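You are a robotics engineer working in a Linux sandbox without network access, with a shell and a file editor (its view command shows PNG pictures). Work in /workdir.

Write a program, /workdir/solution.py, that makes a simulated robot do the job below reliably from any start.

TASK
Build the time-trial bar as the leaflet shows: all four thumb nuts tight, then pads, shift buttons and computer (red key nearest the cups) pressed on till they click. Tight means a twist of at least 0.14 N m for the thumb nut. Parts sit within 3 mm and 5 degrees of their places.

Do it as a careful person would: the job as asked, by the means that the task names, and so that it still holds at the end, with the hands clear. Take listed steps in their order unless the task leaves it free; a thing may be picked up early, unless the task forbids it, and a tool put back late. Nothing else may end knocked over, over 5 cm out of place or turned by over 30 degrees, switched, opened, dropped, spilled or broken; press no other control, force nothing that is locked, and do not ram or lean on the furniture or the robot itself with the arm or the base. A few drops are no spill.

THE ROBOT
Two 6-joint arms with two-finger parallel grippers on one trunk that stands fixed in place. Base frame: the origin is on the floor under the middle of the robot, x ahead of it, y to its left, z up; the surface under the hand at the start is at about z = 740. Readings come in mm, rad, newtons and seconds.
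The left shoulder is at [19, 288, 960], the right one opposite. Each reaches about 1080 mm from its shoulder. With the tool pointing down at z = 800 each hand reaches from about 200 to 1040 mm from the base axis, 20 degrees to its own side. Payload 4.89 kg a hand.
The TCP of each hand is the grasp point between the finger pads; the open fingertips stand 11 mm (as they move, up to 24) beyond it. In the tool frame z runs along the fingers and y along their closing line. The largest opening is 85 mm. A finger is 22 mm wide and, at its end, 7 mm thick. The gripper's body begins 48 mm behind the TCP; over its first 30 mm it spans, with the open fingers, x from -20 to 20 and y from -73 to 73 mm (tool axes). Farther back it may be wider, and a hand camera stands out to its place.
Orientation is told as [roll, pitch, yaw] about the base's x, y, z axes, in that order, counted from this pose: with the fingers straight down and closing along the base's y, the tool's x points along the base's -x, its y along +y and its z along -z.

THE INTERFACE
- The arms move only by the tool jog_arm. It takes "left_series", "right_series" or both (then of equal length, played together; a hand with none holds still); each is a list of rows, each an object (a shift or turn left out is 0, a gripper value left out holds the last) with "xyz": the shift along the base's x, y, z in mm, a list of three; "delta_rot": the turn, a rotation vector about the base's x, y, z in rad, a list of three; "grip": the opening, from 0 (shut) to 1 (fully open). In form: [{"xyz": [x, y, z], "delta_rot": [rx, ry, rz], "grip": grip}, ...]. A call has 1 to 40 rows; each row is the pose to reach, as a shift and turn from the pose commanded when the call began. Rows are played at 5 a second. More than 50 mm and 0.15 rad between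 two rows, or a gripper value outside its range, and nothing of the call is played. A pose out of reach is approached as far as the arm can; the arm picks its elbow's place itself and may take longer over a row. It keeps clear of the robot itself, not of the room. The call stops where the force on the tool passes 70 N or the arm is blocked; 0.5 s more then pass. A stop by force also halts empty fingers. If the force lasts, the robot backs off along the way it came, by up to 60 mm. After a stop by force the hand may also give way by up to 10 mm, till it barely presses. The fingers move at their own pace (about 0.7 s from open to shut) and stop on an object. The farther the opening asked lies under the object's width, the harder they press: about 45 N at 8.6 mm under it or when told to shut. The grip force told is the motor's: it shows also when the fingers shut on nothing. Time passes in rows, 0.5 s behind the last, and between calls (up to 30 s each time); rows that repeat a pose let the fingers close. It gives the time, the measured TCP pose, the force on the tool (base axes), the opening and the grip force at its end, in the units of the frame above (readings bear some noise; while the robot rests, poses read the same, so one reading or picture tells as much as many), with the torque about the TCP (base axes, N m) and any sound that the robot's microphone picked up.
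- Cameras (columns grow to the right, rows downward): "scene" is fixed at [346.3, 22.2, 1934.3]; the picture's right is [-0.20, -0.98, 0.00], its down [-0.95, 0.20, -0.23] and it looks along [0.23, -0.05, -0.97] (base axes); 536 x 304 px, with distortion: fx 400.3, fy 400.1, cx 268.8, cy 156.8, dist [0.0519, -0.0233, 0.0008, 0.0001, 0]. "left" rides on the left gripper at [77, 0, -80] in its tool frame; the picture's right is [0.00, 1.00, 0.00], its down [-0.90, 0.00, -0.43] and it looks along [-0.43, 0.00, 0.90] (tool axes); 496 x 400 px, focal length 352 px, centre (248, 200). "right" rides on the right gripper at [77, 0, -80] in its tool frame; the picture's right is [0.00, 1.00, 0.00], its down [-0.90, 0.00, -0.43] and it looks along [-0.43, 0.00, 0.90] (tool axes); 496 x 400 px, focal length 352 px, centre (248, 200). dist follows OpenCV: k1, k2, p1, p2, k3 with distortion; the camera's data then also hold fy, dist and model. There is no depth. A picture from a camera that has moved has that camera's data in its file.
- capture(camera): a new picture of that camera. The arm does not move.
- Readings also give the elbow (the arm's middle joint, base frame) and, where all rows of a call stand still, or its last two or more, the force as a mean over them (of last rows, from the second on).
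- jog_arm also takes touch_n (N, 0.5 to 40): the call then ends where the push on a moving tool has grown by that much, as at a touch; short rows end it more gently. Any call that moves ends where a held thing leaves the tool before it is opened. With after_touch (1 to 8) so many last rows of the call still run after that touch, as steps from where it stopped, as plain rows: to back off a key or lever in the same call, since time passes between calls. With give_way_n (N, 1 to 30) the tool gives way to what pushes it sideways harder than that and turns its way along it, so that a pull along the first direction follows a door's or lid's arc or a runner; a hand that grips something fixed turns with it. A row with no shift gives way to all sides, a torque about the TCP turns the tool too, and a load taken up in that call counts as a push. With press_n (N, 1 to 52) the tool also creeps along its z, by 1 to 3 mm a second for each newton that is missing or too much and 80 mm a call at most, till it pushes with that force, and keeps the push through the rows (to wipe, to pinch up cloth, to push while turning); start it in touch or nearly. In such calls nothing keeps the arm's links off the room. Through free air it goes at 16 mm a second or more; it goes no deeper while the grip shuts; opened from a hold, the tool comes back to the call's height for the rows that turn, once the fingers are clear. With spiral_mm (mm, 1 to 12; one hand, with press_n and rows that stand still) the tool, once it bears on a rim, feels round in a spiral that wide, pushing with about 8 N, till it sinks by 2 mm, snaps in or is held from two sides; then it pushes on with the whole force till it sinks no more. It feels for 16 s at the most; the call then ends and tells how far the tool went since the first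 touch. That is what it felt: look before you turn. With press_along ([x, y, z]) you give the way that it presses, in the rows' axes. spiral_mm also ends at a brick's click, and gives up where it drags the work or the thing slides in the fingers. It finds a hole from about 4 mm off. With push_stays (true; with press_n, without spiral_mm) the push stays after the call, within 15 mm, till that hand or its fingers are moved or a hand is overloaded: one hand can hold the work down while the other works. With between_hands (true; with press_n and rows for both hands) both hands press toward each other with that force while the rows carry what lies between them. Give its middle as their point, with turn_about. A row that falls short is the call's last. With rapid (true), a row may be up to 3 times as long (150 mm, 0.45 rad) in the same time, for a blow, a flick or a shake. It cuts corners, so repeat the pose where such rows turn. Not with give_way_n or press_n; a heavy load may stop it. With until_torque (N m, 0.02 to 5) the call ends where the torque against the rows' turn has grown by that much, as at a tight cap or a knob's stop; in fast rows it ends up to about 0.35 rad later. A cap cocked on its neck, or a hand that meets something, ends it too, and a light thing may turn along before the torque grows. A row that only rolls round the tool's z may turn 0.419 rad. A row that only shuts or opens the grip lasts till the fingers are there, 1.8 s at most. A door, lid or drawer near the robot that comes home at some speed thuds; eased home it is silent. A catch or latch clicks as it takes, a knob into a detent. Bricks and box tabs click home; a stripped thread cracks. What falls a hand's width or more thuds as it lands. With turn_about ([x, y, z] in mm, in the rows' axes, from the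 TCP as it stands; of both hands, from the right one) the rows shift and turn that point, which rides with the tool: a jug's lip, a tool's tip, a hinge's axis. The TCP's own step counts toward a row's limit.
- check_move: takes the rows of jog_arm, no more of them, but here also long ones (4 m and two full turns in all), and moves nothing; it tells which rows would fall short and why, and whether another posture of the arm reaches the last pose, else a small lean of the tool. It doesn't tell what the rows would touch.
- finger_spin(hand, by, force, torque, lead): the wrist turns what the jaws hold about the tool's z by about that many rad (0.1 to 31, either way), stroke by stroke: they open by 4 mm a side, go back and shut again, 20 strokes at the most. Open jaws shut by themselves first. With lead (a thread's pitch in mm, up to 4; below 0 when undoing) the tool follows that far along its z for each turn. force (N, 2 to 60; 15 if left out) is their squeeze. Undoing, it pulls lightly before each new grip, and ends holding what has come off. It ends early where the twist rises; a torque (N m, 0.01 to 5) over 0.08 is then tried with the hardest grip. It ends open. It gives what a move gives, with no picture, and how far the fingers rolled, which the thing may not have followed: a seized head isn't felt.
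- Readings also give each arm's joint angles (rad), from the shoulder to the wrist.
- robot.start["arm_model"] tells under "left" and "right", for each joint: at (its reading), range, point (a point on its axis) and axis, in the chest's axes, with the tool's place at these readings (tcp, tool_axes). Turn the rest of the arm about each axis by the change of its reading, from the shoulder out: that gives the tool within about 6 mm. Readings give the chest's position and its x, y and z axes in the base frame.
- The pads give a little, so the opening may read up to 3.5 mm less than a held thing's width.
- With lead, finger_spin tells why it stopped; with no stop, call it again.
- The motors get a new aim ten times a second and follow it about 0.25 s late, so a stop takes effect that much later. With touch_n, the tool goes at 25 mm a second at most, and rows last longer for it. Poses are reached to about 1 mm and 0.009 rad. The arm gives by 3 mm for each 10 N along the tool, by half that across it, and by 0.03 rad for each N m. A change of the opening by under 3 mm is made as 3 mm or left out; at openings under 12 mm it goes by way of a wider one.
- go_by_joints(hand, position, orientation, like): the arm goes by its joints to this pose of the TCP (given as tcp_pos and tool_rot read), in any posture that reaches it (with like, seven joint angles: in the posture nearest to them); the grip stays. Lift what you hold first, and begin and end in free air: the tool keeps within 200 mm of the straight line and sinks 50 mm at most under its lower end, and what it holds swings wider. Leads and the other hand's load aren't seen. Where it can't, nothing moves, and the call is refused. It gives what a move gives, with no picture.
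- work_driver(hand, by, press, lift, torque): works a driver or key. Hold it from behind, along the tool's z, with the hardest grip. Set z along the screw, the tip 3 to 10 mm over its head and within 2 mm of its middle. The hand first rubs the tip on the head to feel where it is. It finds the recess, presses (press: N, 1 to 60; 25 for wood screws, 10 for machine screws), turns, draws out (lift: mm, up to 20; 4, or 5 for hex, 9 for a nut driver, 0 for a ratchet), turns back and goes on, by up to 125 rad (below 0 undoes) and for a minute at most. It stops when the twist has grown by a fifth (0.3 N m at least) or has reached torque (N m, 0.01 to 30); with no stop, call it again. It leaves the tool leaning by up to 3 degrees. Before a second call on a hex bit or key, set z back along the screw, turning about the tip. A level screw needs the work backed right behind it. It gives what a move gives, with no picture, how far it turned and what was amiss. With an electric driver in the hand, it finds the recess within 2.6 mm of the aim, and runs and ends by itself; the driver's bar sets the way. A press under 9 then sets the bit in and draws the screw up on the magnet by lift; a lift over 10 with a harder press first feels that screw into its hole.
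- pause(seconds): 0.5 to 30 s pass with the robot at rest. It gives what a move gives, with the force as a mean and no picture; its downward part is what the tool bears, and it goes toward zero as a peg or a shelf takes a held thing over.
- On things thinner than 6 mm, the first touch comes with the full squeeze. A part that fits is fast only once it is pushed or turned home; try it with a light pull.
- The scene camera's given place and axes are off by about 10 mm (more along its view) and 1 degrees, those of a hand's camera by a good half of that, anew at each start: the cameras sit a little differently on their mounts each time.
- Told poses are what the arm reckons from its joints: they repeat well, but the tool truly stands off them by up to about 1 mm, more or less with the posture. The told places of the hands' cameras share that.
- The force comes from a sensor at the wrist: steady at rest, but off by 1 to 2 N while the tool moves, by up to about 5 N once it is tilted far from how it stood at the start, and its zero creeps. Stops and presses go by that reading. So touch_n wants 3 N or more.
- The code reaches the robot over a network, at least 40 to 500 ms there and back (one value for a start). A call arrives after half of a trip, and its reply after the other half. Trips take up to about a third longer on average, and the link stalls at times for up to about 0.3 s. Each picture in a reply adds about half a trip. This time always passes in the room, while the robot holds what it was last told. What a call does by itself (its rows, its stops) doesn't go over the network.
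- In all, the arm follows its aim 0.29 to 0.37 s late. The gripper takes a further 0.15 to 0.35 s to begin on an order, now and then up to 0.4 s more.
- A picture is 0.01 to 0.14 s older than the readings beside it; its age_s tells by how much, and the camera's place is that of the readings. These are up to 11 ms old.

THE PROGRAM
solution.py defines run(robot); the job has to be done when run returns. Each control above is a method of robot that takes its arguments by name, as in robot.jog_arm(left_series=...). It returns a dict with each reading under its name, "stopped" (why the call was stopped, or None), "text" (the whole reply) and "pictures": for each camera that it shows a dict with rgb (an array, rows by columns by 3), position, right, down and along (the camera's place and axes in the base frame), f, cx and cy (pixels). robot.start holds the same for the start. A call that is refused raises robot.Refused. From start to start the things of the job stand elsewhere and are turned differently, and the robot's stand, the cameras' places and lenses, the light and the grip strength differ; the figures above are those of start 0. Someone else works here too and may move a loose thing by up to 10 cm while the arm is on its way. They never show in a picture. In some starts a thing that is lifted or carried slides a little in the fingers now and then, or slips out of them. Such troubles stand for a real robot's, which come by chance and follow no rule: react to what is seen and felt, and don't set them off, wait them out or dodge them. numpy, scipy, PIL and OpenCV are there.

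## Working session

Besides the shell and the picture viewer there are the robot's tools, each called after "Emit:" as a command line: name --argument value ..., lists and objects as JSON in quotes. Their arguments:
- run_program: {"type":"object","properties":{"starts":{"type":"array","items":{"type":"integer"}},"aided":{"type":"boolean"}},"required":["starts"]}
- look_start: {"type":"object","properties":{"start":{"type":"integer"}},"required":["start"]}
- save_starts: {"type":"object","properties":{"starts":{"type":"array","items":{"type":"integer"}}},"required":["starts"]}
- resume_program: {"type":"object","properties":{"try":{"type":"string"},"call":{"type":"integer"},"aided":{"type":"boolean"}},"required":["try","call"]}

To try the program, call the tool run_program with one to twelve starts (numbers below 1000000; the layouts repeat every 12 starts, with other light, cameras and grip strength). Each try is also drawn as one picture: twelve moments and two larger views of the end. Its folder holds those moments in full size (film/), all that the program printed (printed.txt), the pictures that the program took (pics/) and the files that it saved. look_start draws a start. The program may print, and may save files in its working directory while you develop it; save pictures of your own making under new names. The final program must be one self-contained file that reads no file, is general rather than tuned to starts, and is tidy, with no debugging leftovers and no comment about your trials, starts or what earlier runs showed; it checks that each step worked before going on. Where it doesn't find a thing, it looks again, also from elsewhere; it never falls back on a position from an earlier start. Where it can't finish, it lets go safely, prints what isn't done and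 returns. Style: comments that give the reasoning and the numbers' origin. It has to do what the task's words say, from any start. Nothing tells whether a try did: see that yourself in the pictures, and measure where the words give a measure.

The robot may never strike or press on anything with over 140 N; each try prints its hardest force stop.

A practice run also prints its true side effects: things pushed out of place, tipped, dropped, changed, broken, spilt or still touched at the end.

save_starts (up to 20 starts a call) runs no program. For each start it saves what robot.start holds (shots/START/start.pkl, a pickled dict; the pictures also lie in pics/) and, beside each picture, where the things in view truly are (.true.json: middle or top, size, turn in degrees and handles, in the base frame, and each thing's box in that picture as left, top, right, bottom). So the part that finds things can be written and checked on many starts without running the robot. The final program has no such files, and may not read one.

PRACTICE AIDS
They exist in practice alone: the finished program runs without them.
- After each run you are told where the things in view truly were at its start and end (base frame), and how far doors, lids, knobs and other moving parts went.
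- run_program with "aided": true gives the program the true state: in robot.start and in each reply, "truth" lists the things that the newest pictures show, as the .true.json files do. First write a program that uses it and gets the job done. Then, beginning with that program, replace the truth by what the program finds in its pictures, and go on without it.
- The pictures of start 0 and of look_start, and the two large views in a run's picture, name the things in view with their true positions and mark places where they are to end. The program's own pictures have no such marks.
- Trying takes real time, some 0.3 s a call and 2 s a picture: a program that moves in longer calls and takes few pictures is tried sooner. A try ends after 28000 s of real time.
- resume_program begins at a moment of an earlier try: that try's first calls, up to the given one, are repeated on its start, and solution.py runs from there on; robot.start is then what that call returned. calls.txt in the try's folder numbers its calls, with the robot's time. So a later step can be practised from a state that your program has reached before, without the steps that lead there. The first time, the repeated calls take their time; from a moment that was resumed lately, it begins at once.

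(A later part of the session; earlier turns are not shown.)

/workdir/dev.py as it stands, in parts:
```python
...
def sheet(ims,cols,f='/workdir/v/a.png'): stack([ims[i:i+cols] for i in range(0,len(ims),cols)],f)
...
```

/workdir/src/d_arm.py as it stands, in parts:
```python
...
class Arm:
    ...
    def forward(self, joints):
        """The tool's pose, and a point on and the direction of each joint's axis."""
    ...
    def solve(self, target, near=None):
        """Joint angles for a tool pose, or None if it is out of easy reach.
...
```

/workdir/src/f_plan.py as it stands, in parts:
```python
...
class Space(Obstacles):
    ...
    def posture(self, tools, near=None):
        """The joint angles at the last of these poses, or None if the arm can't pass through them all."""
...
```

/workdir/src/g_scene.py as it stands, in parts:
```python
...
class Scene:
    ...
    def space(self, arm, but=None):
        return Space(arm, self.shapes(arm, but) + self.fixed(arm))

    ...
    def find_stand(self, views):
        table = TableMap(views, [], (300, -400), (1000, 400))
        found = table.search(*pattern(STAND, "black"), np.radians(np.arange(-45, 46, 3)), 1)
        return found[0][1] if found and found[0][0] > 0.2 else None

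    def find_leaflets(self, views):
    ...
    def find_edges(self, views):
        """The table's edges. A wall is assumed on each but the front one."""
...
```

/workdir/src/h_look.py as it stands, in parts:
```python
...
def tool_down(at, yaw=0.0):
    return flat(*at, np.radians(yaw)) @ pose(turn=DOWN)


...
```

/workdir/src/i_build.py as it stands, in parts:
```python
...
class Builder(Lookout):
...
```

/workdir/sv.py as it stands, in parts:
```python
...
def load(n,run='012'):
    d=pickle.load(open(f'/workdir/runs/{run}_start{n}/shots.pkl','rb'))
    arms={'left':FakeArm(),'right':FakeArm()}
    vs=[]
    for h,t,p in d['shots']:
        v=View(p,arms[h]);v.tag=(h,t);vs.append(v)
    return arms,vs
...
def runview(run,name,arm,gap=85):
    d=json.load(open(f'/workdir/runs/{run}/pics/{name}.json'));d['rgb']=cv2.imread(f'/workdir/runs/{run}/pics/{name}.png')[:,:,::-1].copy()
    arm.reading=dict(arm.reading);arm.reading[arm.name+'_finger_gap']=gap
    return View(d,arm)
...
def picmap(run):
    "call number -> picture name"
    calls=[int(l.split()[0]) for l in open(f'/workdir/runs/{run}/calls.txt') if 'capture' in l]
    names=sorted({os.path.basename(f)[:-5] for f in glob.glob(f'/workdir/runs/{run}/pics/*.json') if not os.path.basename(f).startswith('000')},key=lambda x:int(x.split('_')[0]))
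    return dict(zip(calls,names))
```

Emit:
run_program --starts '[13,22,20,16]'

```text
start 13: the program ran to its end; ended at 1619 s after 534 calls; force stops 0; side effects: none; picture: runs/019_start13/film.png
truly, at the start (base frame, mm): tall red riser middle [868.0, 203.0, 750.0], turned 23.0 degrees; tall red riser middle [512.0, -399.0, 750.0], turned 0.0 degrees; short silver riser middle [640.0, 410.0, 745.0], turned 17.0 degrees; short silver riser middle [846.0, -598.0, 745.0], turned 1.0 degrees; blue bridge middle [798.0, -35.0, 746.0], turned -90.0 degrees; bar extension middle [649.0, 245.0, 782.0], turned -79.0 degrees; bar extension middle [545.0, -273.0, 782.0], turned -93.0 degrees; white arm cup middle [528.0, 375.0, 750.0], turned 33.0 degrees; white arm cup middle [668.0, -387.0, 750.0], turned 120.0 degrees; thumb nut middle [501.0, 106.0, 746.0], turned 19.0 degrees; grey arm pad middle [810.0, 372.0, 750.0], turned -89.0 degrees; orange shift button middle [788.0, 80.0, 752.0], turned 34.0 degrees; thumb nut middle [568.0, 178.0, 746.0], turned -154.0 degrees; thumb nut middle [567.0, -95.0, 746.0], turned 108.0 degrees; grey arm pad middle [388.0, -80.0, 750.0], turned -123.0 degrees; orange shift button middle [454.0, -206.0, 752.0], turned -155.0 degrees
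truly, at the end (base frame, mm): tall red riser middle [650.0, -90.0, 830.0], turned 90.0 degrees; short silver riser middle [650.0, -90.0, 845.0], turned 90.0 degrees; blue bridge middle [683.0, -35.0, 856.0], turned -90.0 degrees; bar extension middle [713.0, 19.0, 900.0], turned -90.0 degrees; bar extension middle [714.0, -90.0, 900.0], turned -90.0 degrees; white arm cup middle [651.0, 20.0, 880.0], turned 90.0 degrees; white arm cup middle [650.0, -90.0, 880.0], turned 90.0 degrees; grey arm pad middle [651.0, 20.0, 884.0], turned -90.0 degrees; orange shift button middle [822.0, 19.0, 949.0], turned 140.0 degrees; grey arm pad middle [650.0, -90.0, 884.0], turned 90.0 degrees; orange shift button middle [822.0, -91.0, 949.0], turned -169.0 degrees; bike computer middle [742.0, -35.0, 867.0], turned -90.0 degrees
Trying again: the right arm fell short.
Trying again: the pad has slid too far in the fingers.
Trying again: the shift button is not in the fingers as it should be.
The bar is built.

start 22: the program crashed; ended at 86 s after 48 calls; force stops 0; side effects: none; picture: runs/019_start22/film.png
truly, at the start (base frame, mm): tall red riser middle [792.0, 312.0, 750.0], turned 104.0 degrees; tall red riser middle [587.0, -428.0, 750.0], turned -45.0 degrees; short silver riser middle [718.0, 42.0, 745.0], turned -129.0 degrees; short silver riser middle [477.0, -506.0, 745.0], turned -23.0 degrees; blue bridge middle [681.0, -92.0, 746.0], turned -90.0 degrees; bar extension middle [443.0, 124.0, 782.0], turned 85.0 degrees; bar extension middle [646.0, -292.0, 782.0], turned -90.0 degrees; white arm cup middle [514.0, 334.0, 750.0], turned -98.0 degrees; white arm cup middle [333.0, -337.0, 750.0], turned -114.0 degrees; thumb nut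 middle [374.0, -59.0, 746.0], turned 131.0 degrees; thumb nut middle [612.0, 341.0, 746.0], turned 33.0 degrees; grey arm pad middle [704.0, 211.0, 750.0], turned -162.0 degrees; orange shift button middle [640.0, -218.0, 752.0], turned 55.0 degrees; thumb nut middle [512.0, -166.0, 746.0], turned -177.0 degrees; thumb nut middle [488.0, -278.0, 746.0], turned 116.0 degrees; grey arm pad middle [774.0, -469.0, 750.0], turned -74.0 degrees
truly, at the end (base frame, mm): tall red riser middle [587.0, -428.0, 750.0], turned -45.0 degrees; short silver riser middle [718.0, 42.0, 745.0], turned -129.0 degrees; short silver riser middle [477.0, -506.0, 745.0], turned -23.0 degrees; blue bridge middle [681.0, -92.0, 746.0], turned -90.0 degrees; bar extension middle [443.0, 124.0, 782.0], turned 85.0 degrees; bar extension middle [646.0, -292.0, 782.0], turned -90.0 degrees; white arm cup middle [514.0, 334.0, 750.0], turned -98.0 degrees; white arm cup middle [333.0, -337.0, 750.0], turned -114.0 degrees; thumb nut middle [374.0, -59.0, 746.0], turned 131.0 degrees; grey arm pad middle [704.0, 211.0, 750.0], turned -162.0 degrees; orange shift button middle [640.0, -218.0, 752.0], turned 55.0 degrees; thumb nut middle [512.0, -166.0, 746.0], turned -177.0 degrees; thumb nut middle [488.0, -278.0, 746.0], turned 116.0 degrees; grey arm pad middle [774.0, -469.0, 750.0], turned -74.0 degrees; orange shift button middle [642.0, 55.0, 752.0], turned 179.0 degrees; bike computer middle [698.0, -375.0, 749.0], turned 157.0 degrees
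Not done: the left arm finds no way to its resting place.
Traceback (most recent call last):
  File "solution.py", line 5, in run
    dev.main(robot)
    ~~~~~~~~^^^^^^^
  File "/workdir/dev.py", line 72, in main
    if 'left' in (robot.start.get('pictures') or {}) and 'scene' in robot.start['pictures']: return run(Rec(robot))
                                                                                                    ~~~^^^^^^^^^^^^
  File "/workdir/src/i_build.py", line 490, in run
    builder.park(builder.busy)
    ~~~~~~~~~~~~^^^^^^^^^^^^^^
  File "/workdir/src/h_look.py", line 46, in park
    raise Trouble(f"the {arm.name} arm finds no way to its resting place")
dev.Trouble: the left arm finds no way to its resting place

start 20: the program crashed; ended at 94 s after 48 calls; force stops 0; side effects: none; picture: runs/019_start20/film.png
truly, at the start (base frame, mm): tall red riser middle [727.0, 174.0, 750.0], turned -54.0 degrees; tall red riser middle [667.0, -230.0, 750.0], turned 167.0 degrees; short silver riser middle [619.0, 238.0, 745.0], turned -92.0 degrees; short silver riser middle [856.0, -476.0, 745.0], turned -106.0 degrees; blue bridge middle [732.0, -22.0, 746.0], turned -87.0 degrees; bar extension middle [583.0, 447.0, 782.0], turned -105.0 degrees; bar extension middle [675.0, -340.0, 782.0], turned -83.0 degrees; white arm cup middle [424.0, 180.0, 750.0], turned 5.0 degrees; white arm cup middle [394.0, -390.0, 750.0], turned 78.0 degrees; thumb nut middle [647.0, 146.0, 746.0], turned -169.0 degrees; thumb nut middle [508.0, -210.0, 746.0], turned 94.0 degrees; grey arm pad middle [805.0, 359.0, 750.0], turned 157.0 degrees; orange shift button middle [677.0, 308.0, 752.0], turned -49.0 degrees; thumb nut middle [560.0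, 21.0, 746.0], turned -20.0 degrees; thumb nut middle [398.0, -280.0, 746.0], turned -25.0 degrees; grey arm pad middle [659.0, -424.0, 750.0], turned -92.0 degrees
truly, at the end (base frame, mm): tall red riser middle [727.0, 174.0, 750.0], turned -54.0 degrees; tall red riser middle [667.0, -230.0, 750.0], turned 167.0 degrees; short silver riser middle [619.0, 238.0, 745.0], turned -92.0 degrees; short silver riser middle [856.0, -476.0, 745.0], turned -106.0 degrees; blue bridge middle [732.0, -22.0, 746.0], turned -87.0 degrees; bar extension middle [583.0, 447.0, 782.0], turned -105.0 degrees; bar extension middle [675.0, -340.0, 782.0], turned -83.0 degrees; white arm cup middle [424.0, 180.0, 750.0], turned 5.0 degrees; white arm cup middle [394.0, -390.0, 750.0], turned 78.0 degrees; thumb nut middle [647.0, 146.0, 746.0], turned -169.0 degrees; thumb nut middle [508.0, -210.0, 746.0], turned 94.0 degrees; grey arm pad middle [805.0, 359.0, 750.0], turned 157.0 degrees; thumb nut middle [560.0, 21.0, 746.0], turned -20.0 degrees; thumb nut middle [398.0, -280.0, 746.0], turned -25.0 degrees; grey arm pad middle [659.0, -424.0, 750.0], turned -92.0 degrees; orange shift button middle [513.0, 21.0, 752.0], turned 52.0 degrees
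Not done: the left arm finds no way to its resting place.
Traceback (most recent call last):
  File "solution.py", line 5, in run
    dev.main(robot)
    ~~~~~~~~^^^^^^^
  File "/workdir/dev.py", line 72, in main
    if 'left' in (robot.start.get('pictures') or {}) and 'scene' in robot.start['pictures']: return run(Rec(robot))
                                                                                                    ~~~^^^^^^^^^^^^
  File "/workdir/src/i_build.py", line 490, in run
    builder.park(builder.busy)
    ~~~~~~~~~~~~^^^^^^^^^^^^^^
  File "/workdir/src/h_look.py", line 46, in park
    raise Trouble(f"the {arm.name} arm finds no way to its resting place")
dev.Trouble: the left arm finds no way to its resting place

start 16: the program ran to its end; ended at 1710 s after 517 calls; force stops 0; side effects: none; picture: runs/019_start16/film.png
truly, at the start (base frame, mm): tall red riser middle [970.0, 417.0, 750.0], turned 106.0 degrees; tall red riser middle [860.0, -272.0, 750.0], turned 76.0 degrees; short silver riser middle [728.0, 421.0, 745.0], turned 143.0 degrees; short silver riser middle [739.0, -340.0, 745.0], turned -21.0 degrees; blue bridge middle [810.0, 101.0, 746.0], turned -76.0 degrees; bar extension middle [538.0, 145.0, 782.0], turned 176.0 degrees; bar extension middle [476.0, -140.0, 782.0], turned -11.0 degrees; white arm cup middle [663.0, 272.0, 750.0], turned -138.0 degrees; white arm cup middle [626.0, -346.0, 750.0], turned -90.0 degrees; thumb nut middle [519.0, 309.0, 746.0], turned 141.0 degrees; thumb nut middle [864.0, 349.0, 746.0], turned -138.0 degrees; grey arm pad middle [833.0, 262.0, 750.0], turned 24.0 degrees; orange shift button middle [760.0, -21.0, 752.0], turned -75.0 degrees; thumb nut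 middle [886.0, -120.0, 746.0], turned -144.0 degrees; thumb nut middle [593.0, 25.0, 746.0], turned -126.0 degrees; grey arm pad middle [773.0, -107.0, 750.0], turned 168.0 degrees
truly, at the end (base frame, mm): tall red riser middle [700.0, 69.0, 830.0], turned 90.0 degrees; tall red riser middle [700.0, -40.0, 830.0], turned 90.0 degrees; short silver riser middle [700.0, 69.0, 845.0], turned 90.0 degrees; short silver riser middle [700.0, -40.0, 845.0], turned -90.0 degrees; blue bridge middle [733.0, 15.0, 856.0], turned -90.0 degrees; bar extension middle [763.0, 70.0, 900.0], turned -90.0 degrees; bar extension middle [764.0, -40.0, 900.0], turned -90.0 degrees; white arm cup middle [700.0, 69.0, 880.0], turned -90.0 degrees; white arm cup middle [701.0, -40.0, 880.0], turned -90.0 degrees; grey arm pad middle [700.0, 69.0, 884.0], turned 90.0 degrees; orange shift button middle [872.0, 70.0, 949.0], turned -90.0 degrees; thumb nut middle [678.0, -40.0, 880.0], turned 166.0 degrees; thumb nut middle [722.0, -40.0, 880.0], turned -110.0 degrees; grey arm pad middle [701.0, -40.0, 884.0], turned 91.0 degrees; orange shift button middle [872.0, -40.0, 949.0], turned -91.0 degrees; bike computer middle [792.0, 15.0, 867.0], turned -90.0 degrees
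The bar is built.
```

```bash
cd /workdir; cat > lg.sh <<'E'
#!/bin/bash
# compact view of a run's log
grep -E "TROUBLE|SLID|DROPPED|MOVED|drag|confirm|press|spin|felt|set aside|stand (l|r)" runs/$1/log.txt | sed 's/stopped in row [0-9]* ([a-z]* hand)://; s/; the commanded.*//; s/the twist at the wrist rose.*/TW/' | cut -c1-190
E
chmod +x lg.sh; ./lg.sh 019_start13; echo; ./lg.sh 019_start16 | grep -v "spin\|felt.*sank"; cat runs/019_start22/log.txt
```

```text
[39 62s] stand right [650.17 -33.88 739.89] [ 0.09 -0.03 -0.06] [ 2.35 -5.35  6.29] [-0.39  0.13  0.15] 0.81
[48 80s] stand left [650.68 -35.18 739.88] [ 0.02  0.01 -0.04] [ -7.18   5.19 -13.92] [-0.15  0.09  0.23] 0.88
[60 120s]   confirm pad 0.85 [811.15 372.14 739.67] [-0.07 -0.01  1.41]
[62 122s]   confirm silver riser 0.66 [640.29 409.65 739.96] [ -0.01   0.03 106.96]
[62 122s] set aside thumb nut [ 687.36 -123.98  740.23] [-0.01  0.03  6.  ] 3 False
[62 122s] drag thumb nut [ 687.36 -123.98  740.23] [-0.01  0.03  6.  ] right [ 696.73 -123.98  780.15] [180. -45. 180.] [ 21.65 -12.5    0.  ]
[69 147s]   dragged [-1.09  0.51  3.04] [-0.    0.44  0.4 ] [-3.4  2.2  8.1] None
[71 150s]   TROUBLE the right arm fell short [ 737.42 -137.49  821.55] [ 179.83  -44.29 -179.71] 0.00 [-0.8 -0.3 -0.2]
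[186 368s] set aside thumb nut [ 708.64 -136.5   739.65] [-0.    0.06  9.05] 3 True
[284 544s]   felt 6.25 [ 0.6 -0.5  1.3]  it sank and bears again, or is held from two sides
[285 610s]   spin 18.85 164.65 None 
[286 674s]   spin 15.71 162.15 None 
[287 699s]   spin 2.22 161.65 TW
[311 740s]   felt 6.19 [1.2 0.2 1.6]  it sank and bears again, or is held from two sides
[312 804s]   spin 17.98 165.48 None 
[313 868s]   spin 15.71 164.48 None 
[314 902s]   spin 3.49 164.58 TW
[331 940s]   felt 5.50 [ 0.1 -1.1  1. ]  it sank and bears again, or is held from two sides
[332 1005s]   spin 18.68 165.51 None 
[333 1067s]   spin 15.71 162.91 None 
[334 1092s]   spin 2.22 162.71 TW
[336 1094s] set aside thumb nut [566.95 -94.08 739.93] [-0.    0.   11.83] 3 True
[371 1156s]   felt 4.85 [ 1.3 -0.7  0.6]  it sank and bears again, or is held from two sides
[372 1222s]   spin 17.98 165.07 None 
[373 1285s]   spin 15.71 163.87 None 
[374 1320s]   spin 3.51 163.47 TW
[392 1356s]   press 12 133.92 [-0.6  2.  12.5] 
[393 1358s]   press 20 133.82 [-1.3  2.7 20. ] 
[394 1360s]   press 28 133.72 [-3.2  3.8 28.1] 
[395 1362s]   press 36 132.72 [-6.1  7.1 36.7] snap
[417 1399s]   SLID 0.76 [10.52  0.28 -3.85] [  0.01 -12.43  -0.84]
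[417 1399s]   TROUBLE the pad has slid too far in the fingers [650.2  -89.89 924.28] [-179.77    0.72  179.36] 53.90 [ 1.9 -0.7 -0.4]
[427 1424s]   MOVED pad 0.64 [-11.16   0.31  -0.34] [  0.06  -0.16 179.07]
[445 1454s]   SLID 0.00 [-0.52  0.4  -0.1 ] [ 0.07 -0.3  -0.22]
[447 1460s]   press 12 135.26 [-1.   0.9 12.8] 
[448 1462s]   press 20 135.26 [-2.2  0.1 19.1] 
[449 1464s]   press 28 135.15 [-4.2 -2.1 27.4] 
[450 1466s]   press 36 134.26 [-5.4 -1.3 35.7] snap
[465 1494s]   TROUBLE the shift button is not in the fingers as it should be [787.89  82.06 775.61] [179.83  11.97 128.32] 36.70 [-1.  -0.9 -0.4]
[468 1499s]   MOVED shift button 1.00 [64.41  2.45 -0.32] [ 0.01 -0.   11.73]
[482 1527s]   felt 2.70 [ 0.  -0.8  1. ]  it sank and bears again, or is held from two sides
[483 1529s]   press 12 199.42 [-0.7 -0.3 11.1] 
[484 1531s]   press 20 198.62 [-5.3  1.1 19.9] snap
[504 1566s]   felt 1.21 [ 1.6 -1.   1.1]  it sank and bears again, or is held from two sides
[509 1573s]   MOVED computer 1.00 [10.8  -0.17  0.89] [   0.01    0.04 -179.8 ]
[524 1604s]   press 12 119.26 [ 1.6 -0.7 11.1] 
[525 1606s]   press 20 119.16 [ 1.3 -2.3 18.7] 
[526 1608s]   press 28 118.26 [-0.7 -4.3 26.8] snap

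[39 65s] stand right [700.49  14.12 739.95] [-0.04 -0.12 -0.02] [4.59 3.61 3.49] [0.28 0.01 0.04] 0.87
[48 83s] stand left [699.98  13.21 739.97] [-0.02 -0.11 -0.03] [ 3.13  4.09 -2.19] [-0.19 -0.14 -0.52] 0.85
[64 134s]   confirm pad 0.61 [832.76 261.07 739.78] [  0.02   0.1  113.77]
[67 144s]   confirm computer 0.51 [1007.84 -310.85  740.88] [   0.03    0.01 -124.3 ]
[69 145s]   confirm computer 0.52 [1007.69 -310.86  740.88] [   0.05    0.01 -124.36]
[71 150s]   confirm computer 1.00 [1014.63 -301.05  740.72] [   0.05    0.1  -124.28]
[71 150s] set aside pad [ 772.66 -107.28  740.39] [-0.14 -0.11 78.54] 10 False
[71 150s] drag pad [ 772.66 -107.28  740.39] [-0.14 -0.11 78.54] right [ 772.63 -107.3   787.88] [-180.    0. -170.] [45.  0.  0.]
[77 171s]   dragged [0.27 0.9  1.77] [-0.06 -0.06 -0.08] [-2.7 -0.9  7.4] None
[146 315s] set aside shift button [760.4  -21.52 740.6 ] [ 0.03  0.01 -1.16] 3 True
[148 326s] set aside shift button [760.35 -20.9  741.02] [ 0.07  0.06 19.26] 3 True
[150 338s] set aside shift button [760.59 -21.23 740.94] [ 0.07  0.06 21.01] 3 True
[350 1343s]   press 12 135.27 [-0.5  1.1 11.7] 
[351 1345s]   press 20 135.18 [-0.4  1.1 19.3] 
[352 1347s]   press 28 134.18 [-5.2  3.5 28.4] snap
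[377 1398s]   press 12 135.01 [-1.8  0.1 11.3] 
[378 1400s]   press 20 134.91 [-1.8  0.5 19.9] 
[379 1402s]   press 28 133.71 [-6.1 -2.6 28. ] snap
[398 1430s]   SLID 0.72 [ 0.29 -0.06  0.27] [-0.02  0.41  0.02]
[400 1436s]   press 12 198.94 [-1.9  0.5 12. ] 
[401 1438s]   press 20 198.77 [-2.5  0.1 20.3] 
[402 1440s]   press 28 197.38 [-1.6  0.2 28. ] snap
[428 1480s]   press 12 199.24 [-3.4  0.9 12.7] 
[429 1482s]   press 20 198.44 [-4.6  0.  19.9] snap
[436 1489s] set aside computer [1014.63 -301.05  740.72] [   0.05    0.1  -124.28] 15 False
[436 1489s] drag computer [1014.63 -301.05  740.72] [   0.05    0.1  -124.28] right [1016.66 -301.06  788.26] [180.  20. 180.] [25.  0.  0.]
[442 1511s]   dragged [1.55 0.25 2.59] [ 0.04 -0.17  0.11] [-3.  -1.1  6.6] None
[443 1513s] set aside computer [1039.59 -301.24  740.82] [   0.07    0.1  -124.31] 10 False
[443 1513s] drag computer [1039.59 -301.24  740.82] [   0.07    0.1  -124.31] right [1034.68 -301.25  787.98] [180.  35. 180.] [25.  0.  0.]
[449 1534s]   dragged [ 2.19 -0.03  2.2 ] [ 0.13 -0.01 -0.14] [-3.  -0.4  6.5] None
[450 1536s] set aside computer [1065.39 -301.07  740.81] [   0.08    0.11 -124.22] 7 False
[450 1536s] drag computer [1065.39 -301.07  740.81] [   0.08    0.11 -124.22] right [1060.48 -301.08  787.97] [180.  35. 180.] [ 0. 25.  0.]
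[456 1557s]   dragged [ 1.09 -1.57  2.37] [ 0.05 -0.29  0.23] [ 0.1 -2.6  6.7] None
[457 1559s] set aside computer [1065.17 -275.87  741.02] [   0.09    0.12 -124.2 ] 9 False
[457 1559s] drag computer [1065.17 -275.87  741.02] [   0.09    0.12 -124.2 ] right [1060.33 -276.73  788.18] [-180.   35. -170.] [12.5  21.65  0.  ]
[463 1581s]   dragged [ 2.21 -1.57  2.22] [ 0.12 -0.52 -0.16] [-1.8 -3.4  8.6] None
[464 1584s] set aside computer [1076.89 -253.87  740.9 ] [   0.1     0.13 -123.89] 9 False
[464 1584s] drag computer [1076.89 -253.87  740.9 ] [   0.1     0.13 -123.89] right [1069.69 -259.9   786.82] [-180.   45. -140.] [ 0. 25.  0.]
[470 1607s]   dragged [ 3.04 -1.73  1.52] [ 0.38 -0.09 -0.08] [ 1.3 -2.5  6.7] None
[472 1611s] set aside computer [1074.84 -226.89  741.08] [   0.1     0.18 -123.94] 9 False
[472 1611s] drag computer [1074.84 -226.89  741.08] [   0.1     0.18 -123.94] right [1067.64 -232.93  787.  ] [-180.   45. -140.] [-25.   0.   0.]
[478 1631s]   dragged [ 1.38 -1.38  2.7 ] [ 0.36 -0.61 -0.16] [ 3.3 -0.8  8.5] None
[480 1635s] set aside computer [1049.27 -225.54  740.96] [   0.11    0.18 -123.6 ] 17 True
[507 1692s]   press 12 119.16 [-2.3 -1.6 11.3] 
[508 1694s]   press 20 118.96 [-4.1 -2.3 20.1] 
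[509 1696s]   press 28 118.36 [-5.5 -2.9 27.3] snap
[39 67s] stand right [550.84 -85.2  739.84] [-0.02 -0.08  0.07] [-4.64 -2.22 12.34] [0.42 0.66 0.12] 0.79
[48 86s] stand left [550.16 -86.72 739.97] [-0.09  0.18  0.04] [-1.15  0.67  0.46] [0.13 0.01 0.37] 0.87
```

View /workdir/runs/019_start13/film.png

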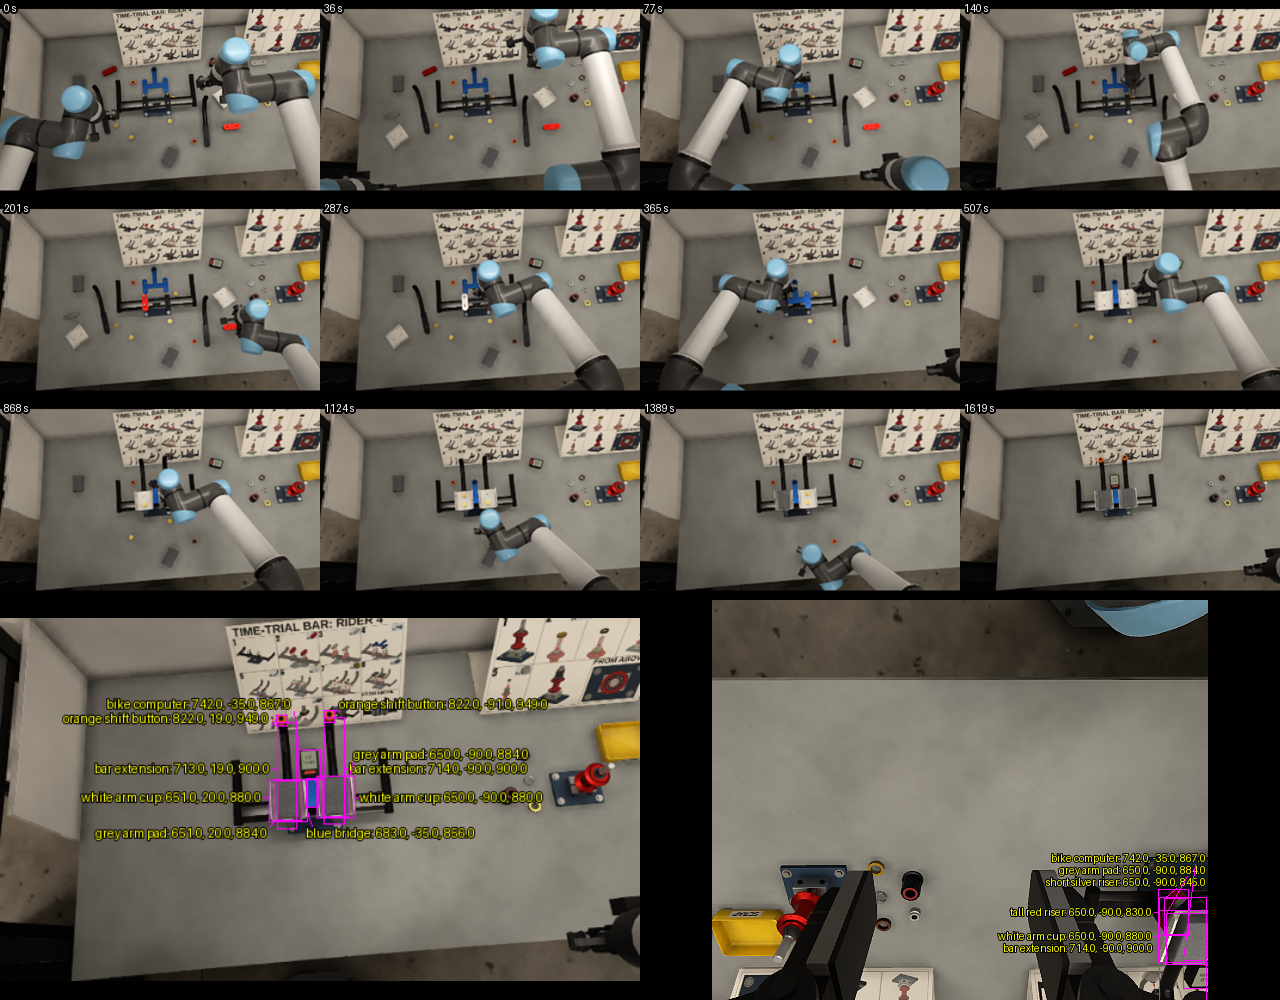

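```bash
cd /workdir; grep -B3 -A1 SLID runs/019_start13/log.txt | cut -c1-150; cat > t35.py <<'E'
from sv import *
d='runs/019_start13/'
ims=[cv2.imread(f) for f in sorted(glob.glob(d+'*slid.jpg'))]+[cv2.imread(f) for f in sorted(glob.glob(d+'k038*lineup.jpg'))[-1:]]+[cv2.imread(f) for f in sorted(glob.glob('runs/019_start16/*slid.jpg'))]
sheet([cv2.resize(i,None,fx=.8,fy=.8) for i in ims],2)
run='019_start22';pm=picmap(run)
class R: start=pickle.load(open('/workdir/shots/10/start.pkl','rb'))
b=Builder(R);V=[runview(run,n,b.arms[n.endswith('right')]) for n in pm.values()];sc=b.scene;S=sc.find_stand(V[:14])
for a in b.arms: a.stand=fit(STAND,S,[v for v in V if v.arm is a],freedom=(30,30,1,.002,.002,.3),reaches=(20,14,10,6,4,3,2,1.5,1.5),calibrate=True)[0]
sc.find_leaflets(V);sc.find_edges(V);print(sc.low,sc.high)
a=b.arms[0]
for y in (450,380,280,230,180):
    t=tool_down((300,y,1200));j=a.solve(t);print(y,j if j is None else (j.round(2),a.forward(j)[1][2:5].round()),sc.space(a).posture([t]) is not None)
E
python t35.py
```

```text
[414 1397s]   held 0.89 [ 0.3  -0.26  0.25] [-0.19 -1.    0.55]
[414 1397s]   line up [ 0.72  0.21 19.12] [-0.21 -1.04  0.53] stand [-0.08  0.26 -0.14] [ 0.01 -0.11  0.1 ]
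[417 1399s]   held 0.70 [ 0.32 -0.44  0.16] [ 0.04 -0.33  0.24]
[417 1399s]   SLID 0.76 [10.52  0.28 -3.85] [  0.01 -12.43  -0.84]
[417 1399s]   line up [7.14 0.2  3.9 ] [ 0.3  13.37  0.24] stand [-0.3   0.28  0.18] [ 0.05 -0.12  0.08]
--
[443 1453s]   held 0.75 [-0.63 -0.28  0.05] [0.14 0.78 0.46]
[443 1453s]   line up [ 0.24 -0.6  -0.14] [ 0.57  0.96 -0.22] stand [-0.48  0.19  0.13] [ 0.04 -0.14  0.12]
[445 1454s]   held 0.73 [-0.6  -0.38  0.1 ] [0.07 0.3  0.22]
[445 1454s]   SLID 0.00 [-0.52  0.4  -0.1 ] [ 0.07 -0.3  -0.22]
[445 1454s]   line up [0.37 0.08 0.64] [-0.   -0.66 -0.31] stand [-0.3   0.5  -0.18] [ 0.02 -0.12  0.1 ]
[ 197.5 -950. ] [987.5 510. ]
450 (array([-0.71, -0.66,  1.85,  1.19,  1.57, -0.71]), array([[-134.,  244., 1295.],
       [ 141.,  481., 1442.],
       [ 224.,  385., 1442.]])) False
380 (array([-0.42, -0.66,  1.85,  1.19,  1.57, -0.42]), array([[-175.,  308., 1296.],
       [ 157.,  455., 1442.],
       [ 209.,  339., 1442.]])) False
280 (array([ 0.03, -0.57,  1.82,  1.25,  1.57,  0.03]), array([[-169.,  419., 1318.],
       [ 203.,  409., 1442.],
       [ 200.,  283., 1442.]])) True
230 (array([ 0.22, -0.49,  1.79,  1.29,  1.57,  0.22]), array([[-138.,  457., 1334.],
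       [ 230.,  375., 1442.],
       [ 202.,  252., 1442.]])) False
180 (array([ 0.38, -0.41,  1.74,  1.33,  1.57,  0.38]), array([[-100.,  476., 1350.],
       [ 254.,  335., 1442.],
       [ 207.,  217., 1442.]])) False
```

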